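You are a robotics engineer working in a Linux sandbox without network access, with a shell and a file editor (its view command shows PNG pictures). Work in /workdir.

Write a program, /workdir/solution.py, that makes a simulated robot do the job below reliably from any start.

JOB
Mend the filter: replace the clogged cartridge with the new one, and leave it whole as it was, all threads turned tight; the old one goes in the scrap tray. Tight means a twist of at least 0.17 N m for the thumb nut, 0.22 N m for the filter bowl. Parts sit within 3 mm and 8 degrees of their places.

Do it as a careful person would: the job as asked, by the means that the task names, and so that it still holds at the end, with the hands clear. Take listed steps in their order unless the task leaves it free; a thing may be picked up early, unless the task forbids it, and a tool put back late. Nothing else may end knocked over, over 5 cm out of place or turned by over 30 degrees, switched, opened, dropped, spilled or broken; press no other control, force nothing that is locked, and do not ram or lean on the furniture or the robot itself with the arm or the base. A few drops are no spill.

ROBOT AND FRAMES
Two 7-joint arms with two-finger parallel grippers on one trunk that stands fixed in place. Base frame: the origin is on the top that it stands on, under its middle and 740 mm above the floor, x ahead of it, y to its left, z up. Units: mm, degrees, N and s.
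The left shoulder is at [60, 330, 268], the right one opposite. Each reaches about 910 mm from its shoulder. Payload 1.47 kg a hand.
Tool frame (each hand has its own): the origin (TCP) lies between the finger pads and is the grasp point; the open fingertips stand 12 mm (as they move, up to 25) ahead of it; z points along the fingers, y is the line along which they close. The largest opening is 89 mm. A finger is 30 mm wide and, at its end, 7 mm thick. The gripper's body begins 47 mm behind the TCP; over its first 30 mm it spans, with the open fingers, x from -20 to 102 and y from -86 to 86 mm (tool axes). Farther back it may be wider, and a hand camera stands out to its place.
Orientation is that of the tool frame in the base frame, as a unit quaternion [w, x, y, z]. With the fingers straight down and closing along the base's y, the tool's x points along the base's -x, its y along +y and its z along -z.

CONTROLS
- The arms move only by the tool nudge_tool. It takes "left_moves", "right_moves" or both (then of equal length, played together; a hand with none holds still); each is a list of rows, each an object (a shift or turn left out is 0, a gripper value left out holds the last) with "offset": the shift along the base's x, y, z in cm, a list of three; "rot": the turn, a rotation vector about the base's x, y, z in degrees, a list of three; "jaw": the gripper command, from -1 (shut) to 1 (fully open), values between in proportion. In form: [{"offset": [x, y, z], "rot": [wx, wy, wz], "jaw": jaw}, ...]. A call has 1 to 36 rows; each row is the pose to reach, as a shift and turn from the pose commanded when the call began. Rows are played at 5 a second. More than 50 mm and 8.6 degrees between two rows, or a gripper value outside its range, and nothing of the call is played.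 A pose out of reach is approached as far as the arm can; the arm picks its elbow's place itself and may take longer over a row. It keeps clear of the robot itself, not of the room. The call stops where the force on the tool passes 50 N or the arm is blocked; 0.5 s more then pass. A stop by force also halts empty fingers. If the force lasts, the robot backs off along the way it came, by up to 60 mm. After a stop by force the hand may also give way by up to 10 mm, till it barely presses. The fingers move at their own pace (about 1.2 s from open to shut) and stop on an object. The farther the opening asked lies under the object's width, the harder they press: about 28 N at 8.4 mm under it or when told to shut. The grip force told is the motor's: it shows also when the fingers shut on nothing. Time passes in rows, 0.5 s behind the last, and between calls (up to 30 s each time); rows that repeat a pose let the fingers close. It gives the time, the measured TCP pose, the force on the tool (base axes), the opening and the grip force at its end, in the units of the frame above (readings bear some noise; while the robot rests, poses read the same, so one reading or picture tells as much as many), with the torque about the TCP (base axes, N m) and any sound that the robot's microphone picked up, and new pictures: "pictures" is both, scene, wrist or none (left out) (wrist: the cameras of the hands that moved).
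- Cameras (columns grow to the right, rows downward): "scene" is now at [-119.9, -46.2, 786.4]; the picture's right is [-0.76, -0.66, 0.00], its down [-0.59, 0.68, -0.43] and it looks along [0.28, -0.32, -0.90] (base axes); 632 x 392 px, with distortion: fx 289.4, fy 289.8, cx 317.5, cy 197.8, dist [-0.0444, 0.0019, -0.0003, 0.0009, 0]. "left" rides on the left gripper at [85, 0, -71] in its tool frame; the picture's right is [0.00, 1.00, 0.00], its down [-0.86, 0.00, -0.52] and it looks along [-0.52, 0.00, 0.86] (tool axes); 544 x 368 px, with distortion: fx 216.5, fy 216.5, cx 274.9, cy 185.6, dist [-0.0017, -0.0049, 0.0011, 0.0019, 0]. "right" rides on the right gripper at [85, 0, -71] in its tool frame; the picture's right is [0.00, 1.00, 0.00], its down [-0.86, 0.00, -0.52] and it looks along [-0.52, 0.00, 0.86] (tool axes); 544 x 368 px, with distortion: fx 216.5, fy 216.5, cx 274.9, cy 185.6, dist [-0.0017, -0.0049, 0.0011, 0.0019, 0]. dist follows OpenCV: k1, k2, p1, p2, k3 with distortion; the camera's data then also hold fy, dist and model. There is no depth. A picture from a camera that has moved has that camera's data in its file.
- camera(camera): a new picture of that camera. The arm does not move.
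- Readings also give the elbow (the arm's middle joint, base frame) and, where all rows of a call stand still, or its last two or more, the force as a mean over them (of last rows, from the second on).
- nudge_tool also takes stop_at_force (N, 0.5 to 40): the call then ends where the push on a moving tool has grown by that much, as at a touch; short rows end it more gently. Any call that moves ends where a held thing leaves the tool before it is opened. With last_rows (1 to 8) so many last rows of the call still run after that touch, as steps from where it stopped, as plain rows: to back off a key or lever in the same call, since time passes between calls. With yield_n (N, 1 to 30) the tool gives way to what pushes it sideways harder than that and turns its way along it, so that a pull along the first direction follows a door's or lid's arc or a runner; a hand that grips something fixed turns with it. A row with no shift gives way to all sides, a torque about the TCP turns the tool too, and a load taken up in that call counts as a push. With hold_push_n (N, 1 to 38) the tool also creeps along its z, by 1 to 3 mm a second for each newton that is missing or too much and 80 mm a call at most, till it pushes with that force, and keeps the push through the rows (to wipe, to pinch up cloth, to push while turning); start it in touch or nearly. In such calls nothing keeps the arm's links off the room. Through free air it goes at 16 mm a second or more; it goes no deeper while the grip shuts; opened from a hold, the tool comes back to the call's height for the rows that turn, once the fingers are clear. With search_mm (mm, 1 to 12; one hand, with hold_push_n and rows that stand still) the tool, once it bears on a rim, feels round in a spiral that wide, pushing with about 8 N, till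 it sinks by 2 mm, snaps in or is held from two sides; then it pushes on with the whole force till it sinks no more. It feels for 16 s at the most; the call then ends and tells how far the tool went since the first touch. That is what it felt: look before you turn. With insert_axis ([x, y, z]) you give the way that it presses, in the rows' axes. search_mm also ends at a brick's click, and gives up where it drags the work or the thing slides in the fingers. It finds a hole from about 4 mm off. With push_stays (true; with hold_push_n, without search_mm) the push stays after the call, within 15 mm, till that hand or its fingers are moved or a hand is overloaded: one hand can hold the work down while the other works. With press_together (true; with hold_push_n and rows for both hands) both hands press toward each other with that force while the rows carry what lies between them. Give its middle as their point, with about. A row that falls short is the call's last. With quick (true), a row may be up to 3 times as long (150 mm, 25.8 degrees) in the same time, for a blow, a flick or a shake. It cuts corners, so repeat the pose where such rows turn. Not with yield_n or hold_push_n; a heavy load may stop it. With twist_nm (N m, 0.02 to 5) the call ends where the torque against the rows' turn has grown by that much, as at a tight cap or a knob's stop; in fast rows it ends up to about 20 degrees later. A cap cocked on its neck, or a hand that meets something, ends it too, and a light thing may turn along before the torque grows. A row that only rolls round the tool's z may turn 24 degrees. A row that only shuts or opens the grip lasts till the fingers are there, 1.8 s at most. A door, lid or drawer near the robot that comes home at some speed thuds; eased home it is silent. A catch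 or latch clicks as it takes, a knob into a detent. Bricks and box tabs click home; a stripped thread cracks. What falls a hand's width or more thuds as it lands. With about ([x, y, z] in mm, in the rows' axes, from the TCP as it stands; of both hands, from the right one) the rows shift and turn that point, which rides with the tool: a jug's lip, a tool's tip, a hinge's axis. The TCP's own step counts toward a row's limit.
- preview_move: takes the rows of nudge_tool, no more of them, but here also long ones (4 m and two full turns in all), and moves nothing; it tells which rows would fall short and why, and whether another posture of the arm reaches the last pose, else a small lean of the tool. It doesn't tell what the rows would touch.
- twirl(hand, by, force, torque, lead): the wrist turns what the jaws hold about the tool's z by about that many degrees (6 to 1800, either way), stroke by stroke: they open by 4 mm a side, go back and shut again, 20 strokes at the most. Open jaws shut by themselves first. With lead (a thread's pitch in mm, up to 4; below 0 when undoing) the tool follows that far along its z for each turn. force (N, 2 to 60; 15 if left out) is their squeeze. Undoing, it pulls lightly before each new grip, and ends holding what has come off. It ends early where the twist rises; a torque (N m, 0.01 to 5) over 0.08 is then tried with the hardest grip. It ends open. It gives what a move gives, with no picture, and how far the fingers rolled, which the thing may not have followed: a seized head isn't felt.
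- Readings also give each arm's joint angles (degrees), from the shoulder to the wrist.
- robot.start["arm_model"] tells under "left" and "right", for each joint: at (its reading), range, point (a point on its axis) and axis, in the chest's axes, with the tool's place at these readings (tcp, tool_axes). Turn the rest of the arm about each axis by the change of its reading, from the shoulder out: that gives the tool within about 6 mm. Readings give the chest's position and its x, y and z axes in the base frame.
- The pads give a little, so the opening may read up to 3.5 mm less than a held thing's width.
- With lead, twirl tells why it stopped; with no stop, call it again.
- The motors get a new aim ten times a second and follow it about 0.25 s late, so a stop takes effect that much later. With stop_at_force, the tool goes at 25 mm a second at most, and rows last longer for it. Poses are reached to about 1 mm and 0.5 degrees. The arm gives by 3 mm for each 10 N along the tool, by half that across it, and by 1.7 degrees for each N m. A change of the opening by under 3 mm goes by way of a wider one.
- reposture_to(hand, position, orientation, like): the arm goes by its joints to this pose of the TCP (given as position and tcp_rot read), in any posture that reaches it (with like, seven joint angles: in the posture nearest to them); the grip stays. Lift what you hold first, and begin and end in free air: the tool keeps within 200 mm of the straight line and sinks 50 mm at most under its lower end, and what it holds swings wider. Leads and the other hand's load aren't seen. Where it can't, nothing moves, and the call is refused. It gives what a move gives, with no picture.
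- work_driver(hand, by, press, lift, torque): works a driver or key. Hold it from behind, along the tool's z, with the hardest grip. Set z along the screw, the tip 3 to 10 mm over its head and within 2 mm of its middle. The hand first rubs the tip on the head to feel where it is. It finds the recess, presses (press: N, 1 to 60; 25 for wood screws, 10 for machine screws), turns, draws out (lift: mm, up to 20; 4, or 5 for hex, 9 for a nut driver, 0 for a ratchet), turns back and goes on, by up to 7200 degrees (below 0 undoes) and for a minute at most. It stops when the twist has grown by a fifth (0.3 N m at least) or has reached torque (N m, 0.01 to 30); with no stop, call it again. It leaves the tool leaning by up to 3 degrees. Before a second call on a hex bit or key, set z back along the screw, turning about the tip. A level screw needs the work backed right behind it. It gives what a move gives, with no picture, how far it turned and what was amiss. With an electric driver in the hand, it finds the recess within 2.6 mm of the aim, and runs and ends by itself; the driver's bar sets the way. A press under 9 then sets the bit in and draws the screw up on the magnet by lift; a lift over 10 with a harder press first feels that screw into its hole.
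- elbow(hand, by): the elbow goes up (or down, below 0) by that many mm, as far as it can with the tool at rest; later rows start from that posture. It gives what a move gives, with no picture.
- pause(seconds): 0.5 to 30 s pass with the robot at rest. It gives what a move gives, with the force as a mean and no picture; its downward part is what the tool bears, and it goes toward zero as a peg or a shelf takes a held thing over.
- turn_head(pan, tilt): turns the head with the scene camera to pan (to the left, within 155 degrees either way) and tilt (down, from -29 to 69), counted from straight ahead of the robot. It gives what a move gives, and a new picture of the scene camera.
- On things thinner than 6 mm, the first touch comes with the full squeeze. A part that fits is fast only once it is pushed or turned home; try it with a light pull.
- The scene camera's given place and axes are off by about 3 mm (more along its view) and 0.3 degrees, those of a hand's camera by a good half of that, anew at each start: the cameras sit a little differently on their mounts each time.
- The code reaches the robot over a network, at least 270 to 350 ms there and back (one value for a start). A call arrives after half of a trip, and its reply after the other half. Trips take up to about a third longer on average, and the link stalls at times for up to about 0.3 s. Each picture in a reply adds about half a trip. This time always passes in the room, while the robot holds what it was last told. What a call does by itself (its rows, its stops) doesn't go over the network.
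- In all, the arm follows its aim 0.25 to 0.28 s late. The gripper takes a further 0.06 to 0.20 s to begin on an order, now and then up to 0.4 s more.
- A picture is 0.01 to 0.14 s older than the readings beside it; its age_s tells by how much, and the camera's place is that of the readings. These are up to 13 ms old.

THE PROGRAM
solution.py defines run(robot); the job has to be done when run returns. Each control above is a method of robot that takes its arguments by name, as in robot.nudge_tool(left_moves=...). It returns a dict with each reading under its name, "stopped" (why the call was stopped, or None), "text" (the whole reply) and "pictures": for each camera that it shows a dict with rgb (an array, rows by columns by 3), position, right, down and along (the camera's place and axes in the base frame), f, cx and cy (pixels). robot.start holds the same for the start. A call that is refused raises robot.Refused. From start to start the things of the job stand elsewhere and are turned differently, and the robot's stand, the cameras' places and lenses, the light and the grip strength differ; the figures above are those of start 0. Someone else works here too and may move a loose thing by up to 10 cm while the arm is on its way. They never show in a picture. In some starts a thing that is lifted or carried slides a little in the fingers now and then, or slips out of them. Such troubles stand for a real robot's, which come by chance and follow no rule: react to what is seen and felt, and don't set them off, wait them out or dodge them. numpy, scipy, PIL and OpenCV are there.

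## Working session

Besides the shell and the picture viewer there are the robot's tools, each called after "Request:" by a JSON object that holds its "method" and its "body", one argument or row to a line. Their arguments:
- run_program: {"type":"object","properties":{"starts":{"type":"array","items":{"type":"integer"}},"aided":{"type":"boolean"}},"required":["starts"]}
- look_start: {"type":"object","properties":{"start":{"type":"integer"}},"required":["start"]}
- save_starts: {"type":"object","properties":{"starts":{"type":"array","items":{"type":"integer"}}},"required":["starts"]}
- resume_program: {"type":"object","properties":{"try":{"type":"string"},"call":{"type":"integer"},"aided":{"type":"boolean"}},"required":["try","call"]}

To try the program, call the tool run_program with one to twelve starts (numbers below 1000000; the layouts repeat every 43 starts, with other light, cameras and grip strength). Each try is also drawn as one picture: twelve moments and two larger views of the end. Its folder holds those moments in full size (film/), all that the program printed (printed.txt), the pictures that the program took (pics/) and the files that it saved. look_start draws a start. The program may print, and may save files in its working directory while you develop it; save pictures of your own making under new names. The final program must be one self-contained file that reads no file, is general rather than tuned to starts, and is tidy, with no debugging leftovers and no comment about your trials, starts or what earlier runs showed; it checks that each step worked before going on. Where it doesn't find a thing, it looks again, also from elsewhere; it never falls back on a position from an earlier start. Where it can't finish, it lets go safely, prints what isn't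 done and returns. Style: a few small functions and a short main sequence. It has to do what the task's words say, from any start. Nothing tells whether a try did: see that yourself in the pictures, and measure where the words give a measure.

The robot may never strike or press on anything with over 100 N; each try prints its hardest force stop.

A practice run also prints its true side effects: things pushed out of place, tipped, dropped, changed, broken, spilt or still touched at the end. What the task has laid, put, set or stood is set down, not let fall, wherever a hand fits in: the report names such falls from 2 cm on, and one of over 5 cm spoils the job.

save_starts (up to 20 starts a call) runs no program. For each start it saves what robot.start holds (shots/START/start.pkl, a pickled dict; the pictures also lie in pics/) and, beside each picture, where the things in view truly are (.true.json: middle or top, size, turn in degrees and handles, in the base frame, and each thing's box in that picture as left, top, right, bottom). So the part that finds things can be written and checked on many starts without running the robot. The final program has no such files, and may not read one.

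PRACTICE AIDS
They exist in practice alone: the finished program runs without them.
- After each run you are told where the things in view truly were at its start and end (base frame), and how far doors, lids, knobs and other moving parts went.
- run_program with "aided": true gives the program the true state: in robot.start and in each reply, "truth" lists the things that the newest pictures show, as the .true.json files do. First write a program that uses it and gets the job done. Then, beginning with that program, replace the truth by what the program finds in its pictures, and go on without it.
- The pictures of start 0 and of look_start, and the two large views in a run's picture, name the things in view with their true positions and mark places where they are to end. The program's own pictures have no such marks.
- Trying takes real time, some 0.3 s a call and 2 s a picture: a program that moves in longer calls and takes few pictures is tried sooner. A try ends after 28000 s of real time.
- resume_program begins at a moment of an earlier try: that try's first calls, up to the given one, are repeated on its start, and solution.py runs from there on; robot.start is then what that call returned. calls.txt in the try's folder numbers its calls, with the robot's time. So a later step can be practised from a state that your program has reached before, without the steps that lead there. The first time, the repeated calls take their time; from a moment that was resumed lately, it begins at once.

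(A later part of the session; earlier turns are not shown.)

View /workdir/v.png

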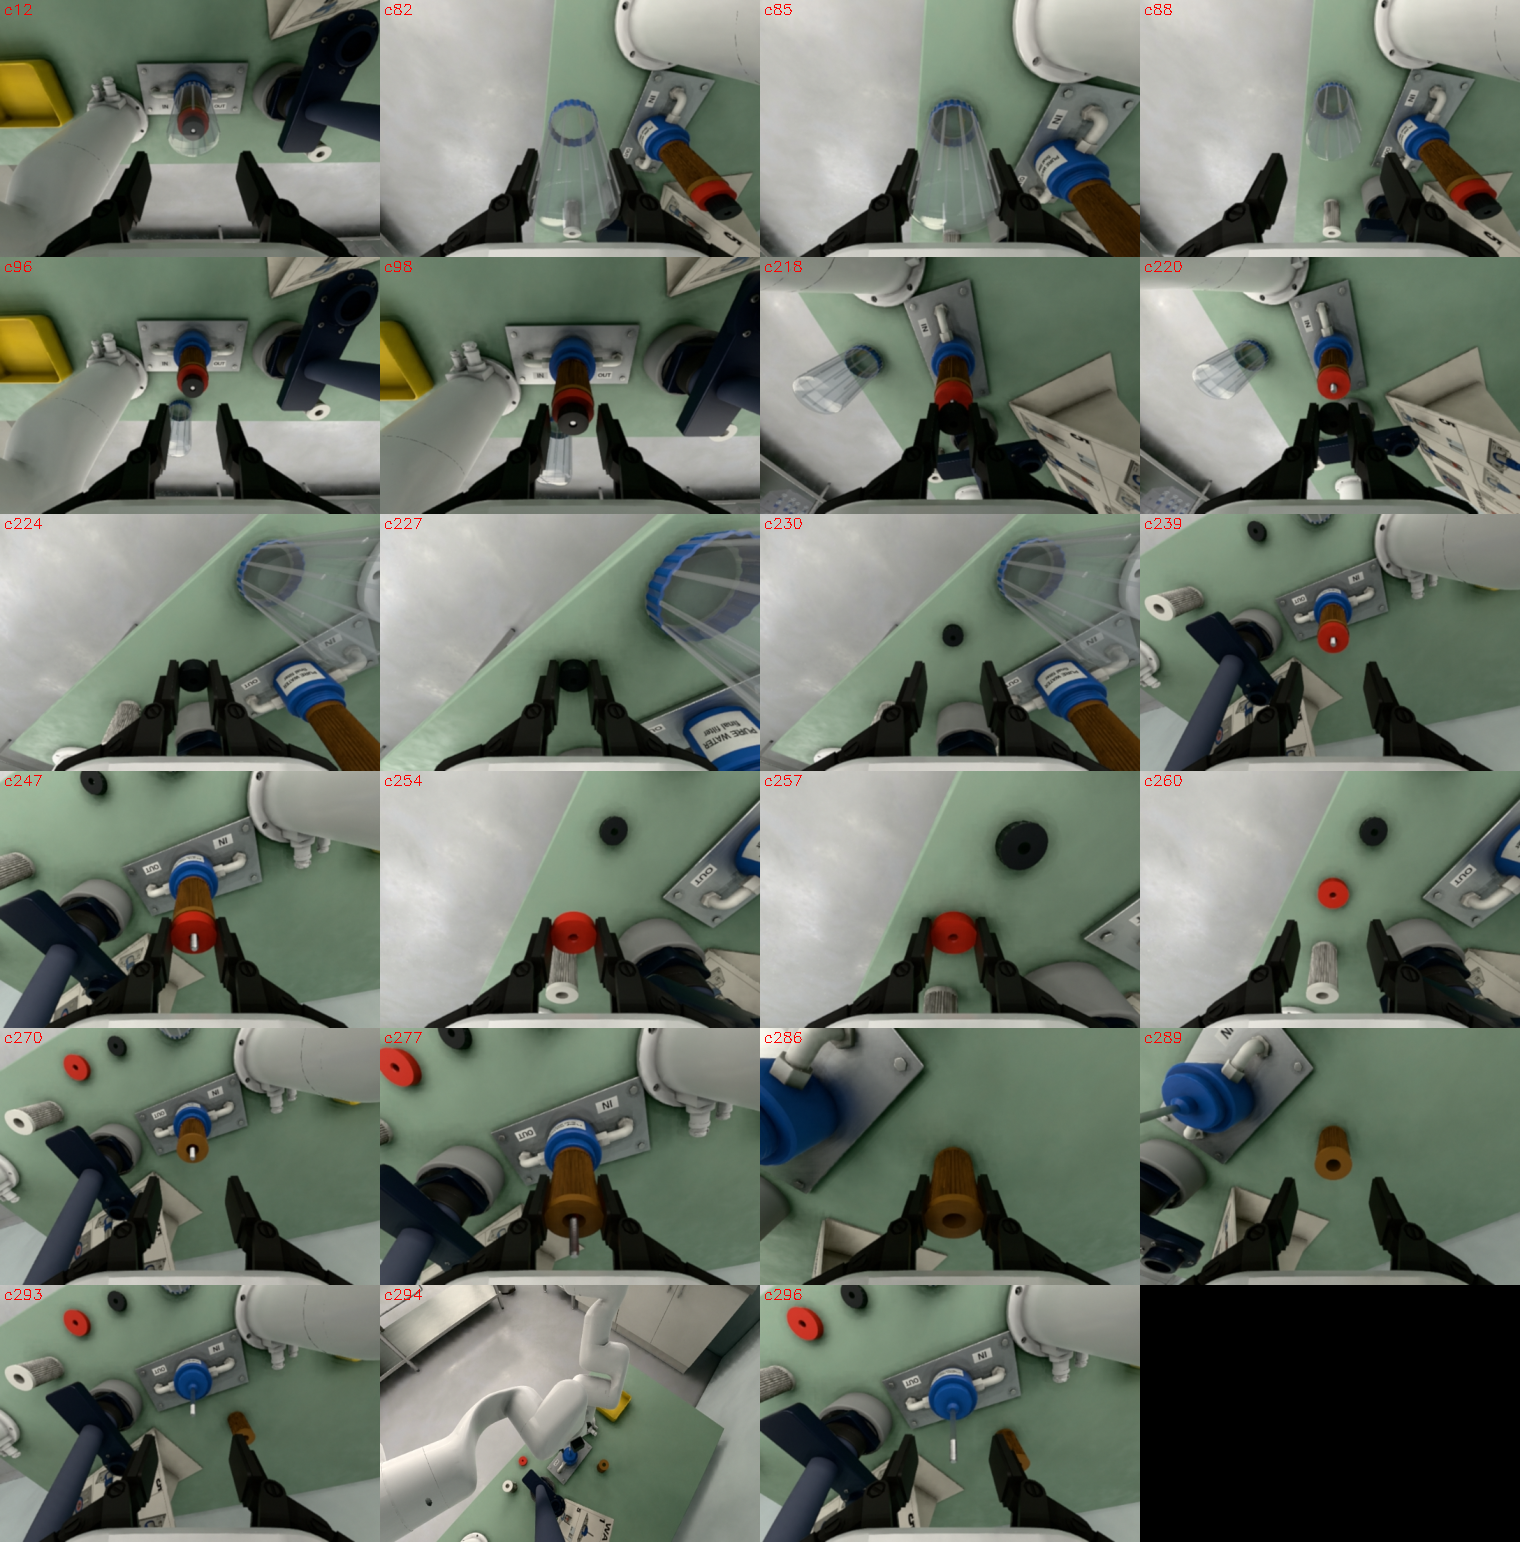

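```bash
cd /workdir && ls -la . src dev runs | head -120 && cat src/1_body.py
```

```text
.:
total 11940
drwxr-xr-x  8 agent agent    4096 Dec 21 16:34 .
drwxr-xr-x 22 root  root     4096 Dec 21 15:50 ..
drwxr-xr-x  2 agent agent    4096 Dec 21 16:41 dev
-rw-r--r--  1 agent agent    1030 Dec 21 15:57 ov.py
-rw-r--r--  1 agent agent 1900159 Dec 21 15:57 ov0.png
-rw-r--r--  1 agent agent 1834546 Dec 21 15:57 ov1.png
-rw-r--r--  1 agent agent 1860711 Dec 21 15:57 ov2.png
-rw-r--r--  1 agent agent 1851487 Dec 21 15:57 ov3.png
-rw-r--r--  1 agent agent 1858914 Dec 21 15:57 ov4.png
drwxr-xr-x  2 agent agent    4096 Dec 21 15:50 pics
drwxr-xr-x 28 agent agent    4096 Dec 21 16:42 runs
drwxr-xr-x 32 agent agent    4096 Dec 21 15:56 shots
-rw-r--r--  1 agent agent   21990 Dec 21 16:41 solution.py
drwxr-xr-x  2 agent agent    4096 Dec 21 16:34 src
drwxr-xr-x  3 agent agent    4096 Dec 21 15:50 start0
-rw-r--r--  1 agent agent 2848849 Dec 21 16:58 v.png

dev:
total 80
drwxr-xr-x 2 agent agent 4096 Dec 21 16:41 .
drwxr-xr-x 8 agent agent 4096 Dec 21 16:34 ..
-rw-r--r-- 1 agent agent 5597 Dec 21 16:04 arm.py
-rw-r--r-- 1 agent agent  753 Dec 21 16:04 e1.py
-rw-r--r-- 1 agent agent 1121 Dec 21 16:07 e2.py
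-rw-r--r-- 1 agent agent  600 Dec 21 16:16 e3.py
-rw-r--r-- 1 agent agent 1076 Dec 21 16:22 e4.py
-rw-r--r-- 1 agent agent  595 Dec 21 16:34 e5.py
-rw-r--r-- 1 agent agent 3748 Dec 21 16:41 e6.py
-rw-r--r-- 1 agent agent 1847 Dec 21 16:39 fake.py
-rw-r--r-- 1 agent agent  358 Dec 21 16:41 ft.py
-rw-r--r-- 1 agent agent 1966 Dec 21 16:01 kin.py
-rw-r--r-- 1 agent agent 3151 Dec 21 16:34 log.py
-rw-r--r-- 1 agent agent 3392 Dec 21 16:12 rig0.py
-rw-r--r-- 1 agent agent  462 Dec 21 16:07 sheet.py
-rw-r--r-- 1 agent agent  977 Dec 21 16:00 t1.py
-rw-r--r-- 1 agent agent 1108 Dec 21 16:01 t2.py
-rw-r--r-- 1 agent agent 1018 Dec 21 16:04 t3.py
-rw-r--r-- 1 agent agent 1756 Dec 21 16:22 util.py

runs:
total 112
drwxr-xr-x 28 agent agent 4096 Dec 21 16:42 .
drwxr-xr-x  8 agent agent 4096 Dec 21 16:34 ..
drwxr-xr-x  3 agent agent 4096 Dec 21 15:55 002_start1
drwxr-xr-x  4 agent agent 4096 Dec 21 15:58 004_start0
drwxr-xr-x  4 agent agent 4096 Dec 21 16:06 005_start0
drwxr-xr-x  4 agent agent 4096 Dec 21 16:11 006_start0
drwxr-xr-x  4 agent agent 4096 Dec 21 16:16 007_start0
drwxr-xr-x  4 agent agent 4096 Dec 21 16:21 008_start0
drwxr-xr-x  4 agent agent 4096 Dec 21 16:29 009_start0
drwxr-xr-x  4 agent agent 4096 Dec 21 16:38 010_start0
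drwxr-xr-x  4 agent agent 4096 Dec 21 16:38 010_start1
drwxr-xr-x  4 agent agent 4096 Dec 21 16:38 010_start12
drwxr-xr-x  4 agent agent 4096 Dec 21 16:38 010_start14
drwxr-xr-x  4 agent agent 4096 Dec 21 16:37 010_start15
drwxr-xr-x  4 agent agent 4096 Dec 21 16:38 010_start16
drwxr-xr-x  4 agent agent 4096 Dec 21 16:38 010_start17
drwxr-xr-x  4 agent agent 4096 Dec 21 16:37 010_start20
drwxr-xr-x  4 agent agent 4096 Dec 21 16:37 010_start24
drwxr-xr-x  4 agent agent 4096 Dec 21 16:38 010_start3
drwxr-xr-x  4 agent agent 4096 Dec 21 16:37 010_start5
drwxr-xr-x  4 agent agent 4096 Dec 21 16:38 010_start8
drwxr-xr-x  4 agent agent 4096 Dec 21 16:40 011_start1
drwxr-xr-x  4 agent agent 4096 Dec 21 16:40 011_start15
drwxr-xr-x  4 agent agent 4096 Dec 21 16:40 011_start17
drwxr-xr-x  4 agent agent 4096 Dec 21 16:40 011_start3
drwxr-xr-x  4 agent agent 4096 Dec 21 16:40 011_start5
drwxr-xr-x  4 agent agent 4096 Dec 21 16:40 011_start8
drwxr-xr-x  4 agent agent 4096 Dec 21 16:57 012_start0

src:
total 28
drwxr-xr-x 2 agent agent 4096 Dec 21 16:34 .
drwxr-xr-x 8 agent agent 4096 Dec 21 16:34 ..
-rw-r--r-- 1 agent agent 6018 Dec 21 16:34 1_body.py
-rw-r--r-- 1 agent agent 9073 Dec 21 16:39 2_arm.py
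import cv2
import numpy as np
from scipy.spatial.transform import Rotation

# ---------------------------------------------------------------- the robot's body
# The right arm is described; the left one is its mirror image. Units: mm and degrees.
MIRROR = {"left": np.array([1.0, -1, 1]), "right": np.ones(3)}
OTHER = {"left": "right", "right": "left"}
SHOULDER = np.array([60.0, -330, 268])
LINKS = [((0, 0, 0), 0), ((0, 0, 0), -90), ((0, -293, 0), 90), ((52.5, 0, 0), 90),
         ((77.5, -342.5, 0), 90), ((0, 0, 0), 90), ((76, 97, 0), -90)]  # offset, twist
TOOL = 150.0
JOINT_MIN = np.array([-170, -111, -170, 5, -170, -90, -170])
JOINT_MAX = np.array([170, 113, 170, 176, 170, 173, 170])
# Capsules (end, end, radius) in the frame of each link.
SHAPES = [
    [((0, 0, -260), (0, 0, 0), 49), ((0, 0, 0), (0, 65, 0), 52)],
    [((0, 0, 65), (0, -115, 65), 50), ((0, -125, 0), (0, -220, 0), 47)],
    [((0, 0, -80), (52, 0, 0), 47), ((52, 0, 0), (52, -65, 0), 48)],
    [((0, 0, 65), (70, -100, 50), 46), ((77, -110, 0), (77, -210, 0), 46)],
    [((0, 0, -140), (0, 65, -70), 35), ((0, 65, -70), (0, 60, 0), 39)],
    [((0, 0, 0), (76, 0, 0), 47), ((76, 0, 0), (76, 90, 0), 44)],
    [((0, 0, 10), (0, 0, 45), 44), ((0, -25, 68), (0, 25, 68), 38), ((60, 0, 58), (86, 0, 76), 22),
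     ((-45, 0, 55), (-50, 0, 65), 27)]]
MAST = [((0, 0, 0), (0, 0, 30), 50), ((45, 0, 80), (-75, 0, 85), 32),
        ((0, 0, 90), (-140, 0, 620), 24), ((-140, 0, 620), (-140, 0, 740), 24),
        ((-135, -40, 790), (-135, 40, 790), 55)]


def balls_of(capsules):
    """Rows (x, y, z, radius) of balls that fill the capsules."""
    return np.array([[*c, r] for a, b, r in capsules
                     for c in np.linspace(a, b, 2 + int(np.linalg.norm(np.subtract(a, b)) / r / 1.2))])


LINK_BALLS = [balls_of(shape) for shape in SHAPES]
LINK_END = np.cumsum([len(b) for b in LINK_BALLS])
MAST_BALLS = balls_of(MAST)


def turn(axis, degrees):
    """Rotation matrices about the x, y or z axis."""
    vector = np.multiply.outer(np.radians(degrees), np.eye(3)["xyz".index(axis)])
    return Rotation.from_rotvec(vector).as_matrix()


def downward(yaw):
    """The tool straight down, its camera on the side that `yaw` points to."""
    return turn("z", yaw) @ turn("x", 180)


def mirrored(hand, p, R):
    m = MIRROR[hand]
    return p * m, R * m[:, None] * m


def link_frames(Q):
    Q = np.atleast_2d(Q) * [1, 1, 1, -1, 1, 1, 1] + [0, 0, 0, 180, 0, 0, 0]
    p, R = np.tile(SHOULDER, (len(Q), 1)), np.tile(np.eye(3), (len(Q), 1, 1))
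    for (offset, twist), q in zip(LINKS, Q.T):
        p, R = p + R @ offset, R @ turn("x", twist) @ turn("z", q)
        yield p, R


def tool_poses(hand, Q):
    *_, (p, R) = link_frames(Q)
    return mirrored(hand, p + TOOL * R[:, :, 2], R)


def tip_length(opening):
    """How far the fingertips stand ahead of the TCP."""
    return np.sqrt(55 ** 2 - (opening / 2 - 9) ** 2) - 30


def finger_balls(opening):
    """The fingers as balls in the tool frame."""
    y, z = opening / 2, tip_length(opening)
    return np.array([[x, side * (y + out), z - back, r] for side in (-1, 1)
                     for x, out, back, r in ((-8, 4, 8, 9), (8, 4, 8, 9), (0, 8, 30, 16), (0, 20, 58, 22))])


def arm_balls(hand, Q, on_tool):
    """The arm and the balls that ride on its tool: an array of postures by balls by (x, y, z, radius)."""
    parts = LINK_BALLS[:6] + [np.vstack([LINK_BALLS[6], on_tool + [0, 0, TOOL, 0]])]
    centres = np.concatenate([p[:, None] + b[:, :3] @ R.transpose(0, 2, 1)
                              for (p, R), b in zip(link_frames(Q), parts)], axis=1)
    radii = np.broadcast_to(np.vstack(parts)[:, 3:], centres.shape[:2] + (1,))
    return np.concatenate([centres * MIRROR[hand], radii], axis=2)


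def postures(hand, p, R, rolls):
    """Joint angles that reach the pose: an array of 4 branches by angles of the last joint by 7, NaN where none does."""
    p, R = mirrored(hand, np.asarray(p, float), R)
    R6 = R @ turn("z", -rolls) @ turn("x", 90)
    wrist = p - TOOL * R[:, 2] - R6 @ LINKS[6][0] - SHOULDER
    span = np.linalg.norm(wrist, axis=1)
    upper, fore = np.hypot(293, 52.5), np.hypot(342.5, 77.5)
    with np.errstate(invalid="ignore", divide="ignore"):
        bend = np.arccos((span ** 2 - upper ** 2 - fore ** 2) / (2 * upper * fore))
        bend += np.arctan2(52.5, 293) + np.arctan2(77.5, 342.5)
        lean = np.arctan2(52.5 - 77.5 * np.cos(bend) + 342.5 * np.sin(bend),
                          293 + 77.5 * np.sin(bend) + 342.5 * np.cos(bend))
        u = wrist / span[:, None]
        along = np.sum(u * R6[:, :, 2], axis=1)
        e1 = (R6[:, :, 2] - along[:, None] * u) / np.sqrt(1 - along ** 2)[:, None]
        swivel = np.arccos(-along / np.sqrt(1 - along ** 2) / np.tan(bend - lean))
    fits = np.isfinite(swivel)
    bend, lean, swivel = (np.degrees(np.nan_to_num(a)) for a in (bend, lean, swivel))
    found = []
    for side in (1, -1):
        R3 = np.stack([e1, np.cross(u, e1), u], axis=2) @ turn("z", side * swivel) @ turn("y", -lean)
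        V = (R3 @ turn("x", 90) @ turn("z", 180 - bend) @ turn("x", 90)).transpose(0, 2, 1) @ R6
        for s in (1, -1):
            q = np.degrees([np.arctan2(s * R3[:, 1, 2], s * R3[:, 0, 2]), s * np.arccos(R3[:, 2, 2].clip(-1, 1)),
                            np.arctan2(s * R3[:, 2, 1], -s * R3[:, 2, 0]), np.radians(bend),
                            np.arctan2(V[:, 0, 2], -V[:, 1, 2]), np.arctan2(V[:, 2, 0], V[:, 2, 1]),
                            np.radians(rolls)]).T
            q[~fits | (q < JOINT_MIN).any(axis=1) | (q > JOINT_MAX).any(axis=1)] = np.nan
            found.append(q)
    return np.array(found)


def gaps(balls, others):
    """For each posture, the least gap between its balls and the other balls."""
    a, b = balls[..., :3], others[..., :3]
    square = (a * a).sum(-1)[..., :, None] + (b * b).sum(-1)[..., None, :] - 2 * a @ np.swapaxes(b, -1, -2)
    return (np.sqrt(square.clip(0)) - balls[..., 3:] - others[..., None, :, 3]).min(axis=(-1, -2))
```

```bash
cd /workdir && cat src/2_arm.py && cat dev/e6.py && cat dev/log.py
```

```text
# ---------------------------------------------------------------- moving
UP = np.array([0.0, 0, 1])
STILL = np.zeros(3)
OPEN = 89.0
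PARK = np.array([120.0, -40, 0, 35, 0, -50, 0])  # stretched upward, leaning away from the work
WORK_X = (-200, 600)  # the arms stay between these, clear of a wall behind or ahead
OWN_MARGIN = 15  # the robot refuses to come nearer than about this to itself


class Trouble(Exception):
    """A step did not work."""


class Arm:
    """One arm. `scene` holds the newest readings and the obstacles, and is shared by both arms."""

    def __init__(self, robot, name, scene):
        self.robot, self.name, self.scene = robot, name, scene
        self.load = np.zeros((0, 4))  # what the hand holds, as balls in the tool frame
        self.random = np.random.default_rng(0)

    def call(self, control, **arguments):
        reply = getattr(self.robot, control)(**arguments)
        self.scene.readings.update(reply)
        return reply

    def read(self, what):
        return np.array(self.scene.readings[f"{self.name}_{what}"], float)

    position = property(lambda self: self.read("position"))
    joints = property(lambda self: self.read("joint angles"))
    opening = property(lambda self: float(self.read("gripper_width")))
    rotation = property(lambda self: Rotation.from_quat(np.roll(self.read("tcp_rot"), -1)).as_matrix())

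    def nudge(self, steps, **options):
        """Play steps of (shift, rotation vector, opening or None); tell why they were stopped, if so."""
        rows = [{"offset": [float(v) / 10 for v in shift], "rot": [float(v) for v in rot],
                 **({} if opening is None else {"jaw": float(np.clip(2 * opening / OPEN - 1, -1, 1))})}
                for shift, rot, opening in steps]
        return self.call("nudge_tool", **{self.name + "_moves": rows}, **options)["stopped"]

    def grip(self, opening):
        self.nudge([(STILL, STILL, opening)] * 2)

    def slide(self, p, R=None, step=20, **options):
        """Go straight to the pose; tell why the move was stopped, if so."""
        shift = p - self.position
        rot = STILL if R is None else Rotation.from_matrix(R @ self.rotation.T).as_rotvec(degrees=True)
        n = min(34, 1 + int(max(np.linalg.norm(shift) / step, np.linalg.norm(rot) / 8)))
        return self.nudge([(shift * f, rot * f, None) for f in np.minimum(np.arange(1, n + 3) / n, 1)], **options)

    def move(self, p, R=None, within=2.0, **options):
        """Go straight to the pose and make sure of getting there."""
        for _ in range(4):
            stopped = self.slide(p, R, **options)
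            miss = np.linalg.norm(p - self.position)
            if stopped or miss < within:
                break
        askew = 0 if R is None else np.degrees(Rotation.from_matrix(R @ self.rotation.T).magnitude())
        if stopped or miss > 3 or askew > 3:
            raise Trouble(f"the {self.name} hand stopped {miss:.0f} mm short ({stopped or 'out of reach'})")

    def clearance(self, Q, opening=None, but=(), floor=0):
        """For each posture, the least gap to the robot itself, the things (but those named) and the room."""
        fingers = finger_balls(self.opening if opening is None else opening)
        balls = arm_balls(self.name, Q, np.vstack([fingers, self.load]))
        hand = balls[:, :LINK_END[6] + len(fingers)]
        rest = np.vstack([MAST_BALLS, self.scene.arm_balls(OTHER[self.name])])
        own = np.minimum(gaps(balls[:, LINK_END[3]:], balls[:, :LINK_END[1]]), gaps(hand[:, 5:], rest))
        moving = balls[:, LINK_END[0]:]
        x, z, r = moving[..., 0], moving[..., 2], moving[..., 3]
        index = np.arange(LINK_END[0], balls.shape[1])
        low = z - r - floor * (index >= LINK_END[3]) + 30 * (index >= LINK_END[6])
        room = np.min([low, x - r - WORK_X[0] + 20, WORK_X[1] - x - r + 20], axis=(0, 2))
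        things = gaps(moving, np.vstack([[0, 0, -999, 0], *(b for n, b in self.scene.obstacles.items() if n not in but)]))
        return np.min([own - OWN_MARGIN, room, things, gaps(balls[:, LINK_END[6]:], rest)], axis=0)

    def plan(self, p, rotations, rise=0, sweep=0, opening=None, but=()):
        """The best posture `rise` above p, for coming down to p in one of the rotations and rolling by `sweep`
        either way there. Gives its worth, its clearance, the posture and the rotation."""
        best = (-np.inf, -np.inf, None, None)
        rolls = np.arange(-160.0, 161, 10)
        rolls = rolls[abs(rolls) + sweep <= 160]
        for R in rotations:
            Q = np.array([postures(self.name, p + UP * h, R, rolls).reshape(-1, 7) for h in (rise, rise / 2, 0)])
            Q = Q[:, abs(Q[0] - Q[2]).max(axis=1) < 60]
            if not Q.size:
                continue
            rolled = [Q[2] + np.eye(7)[6] * a for a in np.linspace(-sweep, sweep, 2 + sweep // 15) if sweep]
            clear = self.clearance(np.vstack([*Q, *rolled]), opening, but).reshape(-1, Q.shape[1]).min(axis=0)
            to_limit = np.minimum(Q - JOINT_MIN, JOINT_MAX - Q).min(axis=(0, 2))
            worth = (np.minimum(clear, 25) + 0.1 * np.minimum(clear, 60) + 0.7 * np.minimum(to_limit, 15)
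                     - 0.05 * abs(Q[2][:, [2, 4]]).sum(axis=1) - 0.015 * abs(Q[0] - self.joints).sum(axis=1)
                     - 0.3 * np.degrees(np.arccos(np.clip(-R[2, 2], -1, 1))))
            i = np.argmax(worth)
            if worth[i] > best[0]:
                best = (worth[i], clear[i], Q[0, i], R)
        return best

    def raised(self, q, height):
        """The posture like q with the tool at least that high."""
        (p,), (R,) = tool_poses(self.name, q)
        Q = np.vstack([postures(self.name, [p[0], p[1], max(p[2], height)], R, q[6:])[:, 0], q + 999])
        nearest = Q[np.nanargmin(abs(Q - q).sum(axis=1))]
        return nearest if abs(nearest - q).max() < 90 else q

    def route(self, goal, margin):
        """Postures that lead to the goal in straight, clear lines."""
        start, floor = self.joints, self.scene.floor
        at_ends = self.clearance([start, goal], floor=floor)

        def free(a, b):
            Q = np.linspace(a, b, 2 + int(abs(a - b).max() / 2.5))
            near_ends = [gap - 3 + 0.3 * abs(Q - end).max(axis=1) for gap, end in zip(at_ends, (start, goal))]
            return (self.clearance(Q, floor=floor) > np.minimum(margin, np.minimum(*near_ends))).all()

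        def shortened(path):
            last = next(i for i in range(len(path) - 1, 0, -1) if i == 1 or free(path[0], path[i]))
            return [path[last]] + (shortened(path[last:]) if last < len(path) - 1 else [])

        for height in (0, 200, 260, 330, 420):
            path = [start, self.raised(start, height), self.raised(goal, height), goal]
            if all(map(free, path, path[1:])):
                return shortened(path)
        trees = [[[start]], [[goal]]]
        for i in range(1200):
            grown, met = trees[i % 2], trees[1 - i % 2]
            aim = start + (goal - start) * self.random.random() + self.random.normal(0, 15 + i / 12, 7)
            branch = min(grown, key=lambda b: np.linalg.norm(b[-1] - aim))
            q = np.clip(branch[-1] + (aim - branch[-1]) * min(1, 30 / abs(aim - branch[-1]).max()), JOINT_MIN, JOINT_MAX)
            if free(branch[-1], q):
                grown.append(branch + [q])
                other = min(met, key=lambda b: np.linalg.norm(b[-1] - q))
                if free(q, other[-1]):
                    path = branch + [q] + other[::-1]
                    return shortened(path[::-1] if i % 2 else path)
        return None

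    def repose(self, q):
        (p,), (R,) = tool_poses(self.name, q)
        reply = self.call("reposture_to", hand=self.name, position=p.tolist(), like=q.tolist(),
                          orientation=np.roll(Rotation.from_matrix(R).as_quat(), 1).tolist())
        if reply["stopped"]:
            raise Trouble(f"the {self.name} arm was stopped on its way ({reply['stopped']})")

    def travel(self, goal):
        """Go to a posture through free air."""
        for margin in (35, 20, 35, 10, 20):
            path = self.route(goal, margin)
            try:
                for q in path or []:
                    for part in np.linspace(self.joints, q, 2 + int((abs(q - self.joints) / STRIDE).max()))[1:]:
                        self.repose(part)
            except self.robot.Refused:
                continue
            if path:
                return
        raise Trouble(f"the {self.name} arm finds no clear way")

    def hover(self, p, rotations, rise=0, **needs):
        """Go to `rise` above p in the best of the rotations, and give that rotation."""
        _, clear, q, R = self.plan(p, rotations, rise, **needs)
        if clear < -8:
            raise Trouble(f"the {self.name} hand cannot get to {np.round(p)}")
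        self.travel(q)
        return R

    def picture(self):
        return self.call("camera", camera=self.name)["pictures"][self.name]


STRIDE = np.array([40, 30, 60, 40, 60, 60, 120])  # the longest step of each joint in one call

from collections import namedtuple
Part = namedtuple("Part", "name width height seat reach pitch")
BOWL = Part("filter bowl", 57, 118, 50, 44, 3.0)
NUT = Part("thumb nut", 25, 13, 143, 11, 1.0)
PLATE = Part("seal plate", 37, 11, 132, 9, 0)
OLD = Part("clogged cartridge", 40, 70, 62, 32, 0)
NEW = Part("new cartridge", 40, 70, 62, 32, 0)
def hold(part): return part.height - part.reach + tip_length(part.width)
def column(p, width, height):
    r = width / 2
    return balls_of([(p + UP * min(r / 2, height / 2), p + UP * max(height - r / 2, height / 2), r * 1.1)])
class Scene:
    def __init__(self, robot):
        self.readings = dict(robot.start); self.obstacles = {}; self.floor = 30
    def arm_balls(self, hand):
        return arm_balls(hand, self.readings[hand + "_joint angles"], finger_balls(self.readings[hand + "_gripper_width"]))[0]
YAWS = [downward(y) for y in range(0, 360, 20)]
def roll(arm, by, lead=0, rate=20, first=(), last=(), **o):
    n = 1 + int(abs(by) / rate)
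    return arm.nudge([*first, *((UP * lead * i / n, UP * by * i / n, None) for i in range(1, n + 1)), *((UP * (lead + dz), UP * by, w) for dz, w in last)], **o)
def over_filter(arm, axis, part, z, rise):
    for sweep in (75, 55, 40, 25) if part.pitch else (0,):
        _, clear, q, R = arm.plan(axis + UP * z, YAWS, rise, sweep, part.width + 14, ['filter'])
        if clear > 3: break
    LOG.say('plan', part.name, sweep, clear, q)
    arm.travel(q)
    return R, sweep
def unscrew(arm, axis, part, R, sweep):
    z = part.seat + hold(part)
    roll(arm, -sweep)
    for k in range(30):
        arm.move(axis + UP * z, turn('z', -sweep) @ R, within=.4)
        lead = part.pitch * 2 * sweep / 360
        roll(arm, 2 * sweep, lead + .7, first=[(STILL, STILL, 0)], last=[(2.3, None)] * 4)
        z += lead
        if k % 2 == 0: arm.picture()
        if not arm.slide(arm.position + UP * 7, step=2, stop_at_force=6): return
        arm.grip(part.width + 14)
        roll(arm, -2 * sweep)
    raise Trouble('no')
def take_off(arm, axis, part):
    z = part.seat + hold(part)
    arm.grip(part.width + 14)
    R, sweep = over_filter(arm, axis, part, z, 225 - z)
    arm.move(axis + UP * 225, R, within=.5); arm.picture()
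    arm.move(axis + UP * z, R, stop_at_force=6, step=5); arm.picture()
    if part.pitch: unscrew(arm, axis, part, R, sweep)
    else:
        arm.move(axis + UP * z, R, within=.4); arm.grip(0)
    arm.picture()
    arm.move(axis + UP * (190 + hold(part)), stop_at_force=15, step=5); arm.picture()
    arm.load = column(STILL, part.width, part.height) * [1, 1, -1, 1] + [0, 0, hold(part), 0]
def set_down(arm, spot, part):
    p = spot + UP * hold(part)
    R = arm.hover(p, YAWS, 70)
    arm.picture()
    arm.move(p + UP * 6, R, stop_at_force=5, step=5)
    arm.slide(p - UP * 6, step=.8, stop_at_force=3)
    arm.picture()
    arm.grip(part.width + 20); arm.load = arm.load[:0]
    arm.move(p + UP * 70, R); arm.picture()
    arm.scene.obstacles[part.name] = column(spot, part.width, part.height)
def run(robot):
    scene = Scene(robot)
    axis = np.array(robot.truth['filter bowl']['centre']) * [1, 1, 0]
    scene.obstacles['filter'] = column(axis, 64, 168)
    scene.obstacles[NEW.name] = column(np.array(robot.truth[NEW.name]['centre']) * [1, 1, 0], 40, 70)
    arm, other = Arm(robot, 'left', scene), Arm(robot, 'right', scene)
    scene.floor = 285; other.travel(PARK); scene.floor = 30
    for part, spot in ((BOWL, (155, -200, 0)), (NUT, (150, -100, 0)), (PLATE, (150, -20, 0)), (OLD, (-130, -230, 0))):
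        take_off(arm, axis, part)
        set_down(arm, np.array(spot, float), part)
    arm.hover(axis + UP * 225, YAWS); arm.picture(); arm.call('camera', camera='scene')
    arm.move(axis + UP * 160); arm.picture()


import pickle as _pk, time as _time, sys as _sys
np.set_printoptions(precision=1, suppress=True, linewidth=220)
class Logged:
    def __init__(s, robot):
        s._r = robot; s.start = robot.start; s.Refused = robot.Refused; s.n = 0; s.truth = {}; s.f = open('log.txt', 'w'); s.np = 0
        s.note(robot.start)
    def note(s, r):
        for t in r.get('truth', []): s.truth[t['name']] = t
    def say(s, *a): print(*a, file=s.f, flush=True)
    def __getattr__(s, name):
        def f(**k):
            s.n += 1; t0 = _time.time()
            fr = _sys._getframe(1); names = []
            while fr and len(names) < 7:
                if fr.f_code.co_name not in ('call', 'nudge', '<lambda>', 'run', '<module>', '_run_code', '_run_module_code', 'run_path', '_run_module_as_main', 'real_run'): names.append(fr.f_code.co_name)
                fr = fr.f_back
            where = '<'.join(names[:4])
            h = k.get('hand') or k.get('camera') or ('left' if 'left_moves' in k else 'right')
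            try: r = getattr(s._r, name)(**k)
            except s.Refused as e:
                s.say(s.n, name, where, 'REFUSED', e); raise
            s.note(r)
            for c, p in r.get('pictures', {}).items():
                s.np += 1
                _pk.dump(dict(pic=p, cam=c, call=s.n, where=where, now={a: b for a, b in r.items() if a != 'pictures'}, known=dict(s.truth)), open(f'p{s.n:03d}{c[0]}.pkl', 'wb'))
            if h + '_position' in r and name != 'camera':
                R = Rotation.from_quat(np.roll(r[h + '_tcp_rot'], -1)).as_matrix()
                opts = {a: b for a, b in k.items() if a not in ('left_moves', 'right_moves', 'hand', 'position', 'orientation', 'like')}
                extra = {a: b for a, b in r.items() if not a.startswith(('left_', 'right_', 'chest', 'head', 'stop', 'left joints', 'right joints')) and a not in ('t', 'text', 'truth', 'pictures')}
                s.say(s.n, f"t{r['t']:.0f}", h[0], where, np.array(r[h + '_position']), 'yaw%.0f tilt%.0f' % (np.degrees(np.arctan2(R[1, 0], R[0, 0])), np.degrees(np.arccos(min(1, -R[2, 2])))),
                      'F', np.array(r.get(h + '_mean force', r[h + '_contact_force'])), 'Tz', r[h + '_torque'][2], 'w', r[h + '_gripper_width'], r[h + '_grip_force'],
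                      'q', np.round(r[h + '_joint angles']).astype(int).tolist() if name == 'reposture_to' or extra else '', ('qerr%.0f' % abs(np.array(k['like']) - r[h + '_joint angles']).max()) if 'like' in k else '',
                      opts or '', (r['stopped'] or '')[:75].replace('stopped in row', 'STOP'), str(extra)[:230] if extra else '', r.get(h + " joints allow a turn about the tool's z of", ''))
            else:
                s.say(s.n, name, h, where, [(t['name'][:5], t.get('centre', t.get('top')), t.get('yaw'), t.get('tilt')) for t in r.get('truth', []) if t['name'] not in ('leaflet', 'scrap tray')] if name == 'camera' else r['text'][:300])
            return r
        return f
real_run = run
def run(robot):
    global LOG
    LOG = Logged(robot)
    t0 = _time.process_time()
    try: real_run(LOG)
    finally: LOG.say('cpu', round(_time.process_time() - t0, 1))
```

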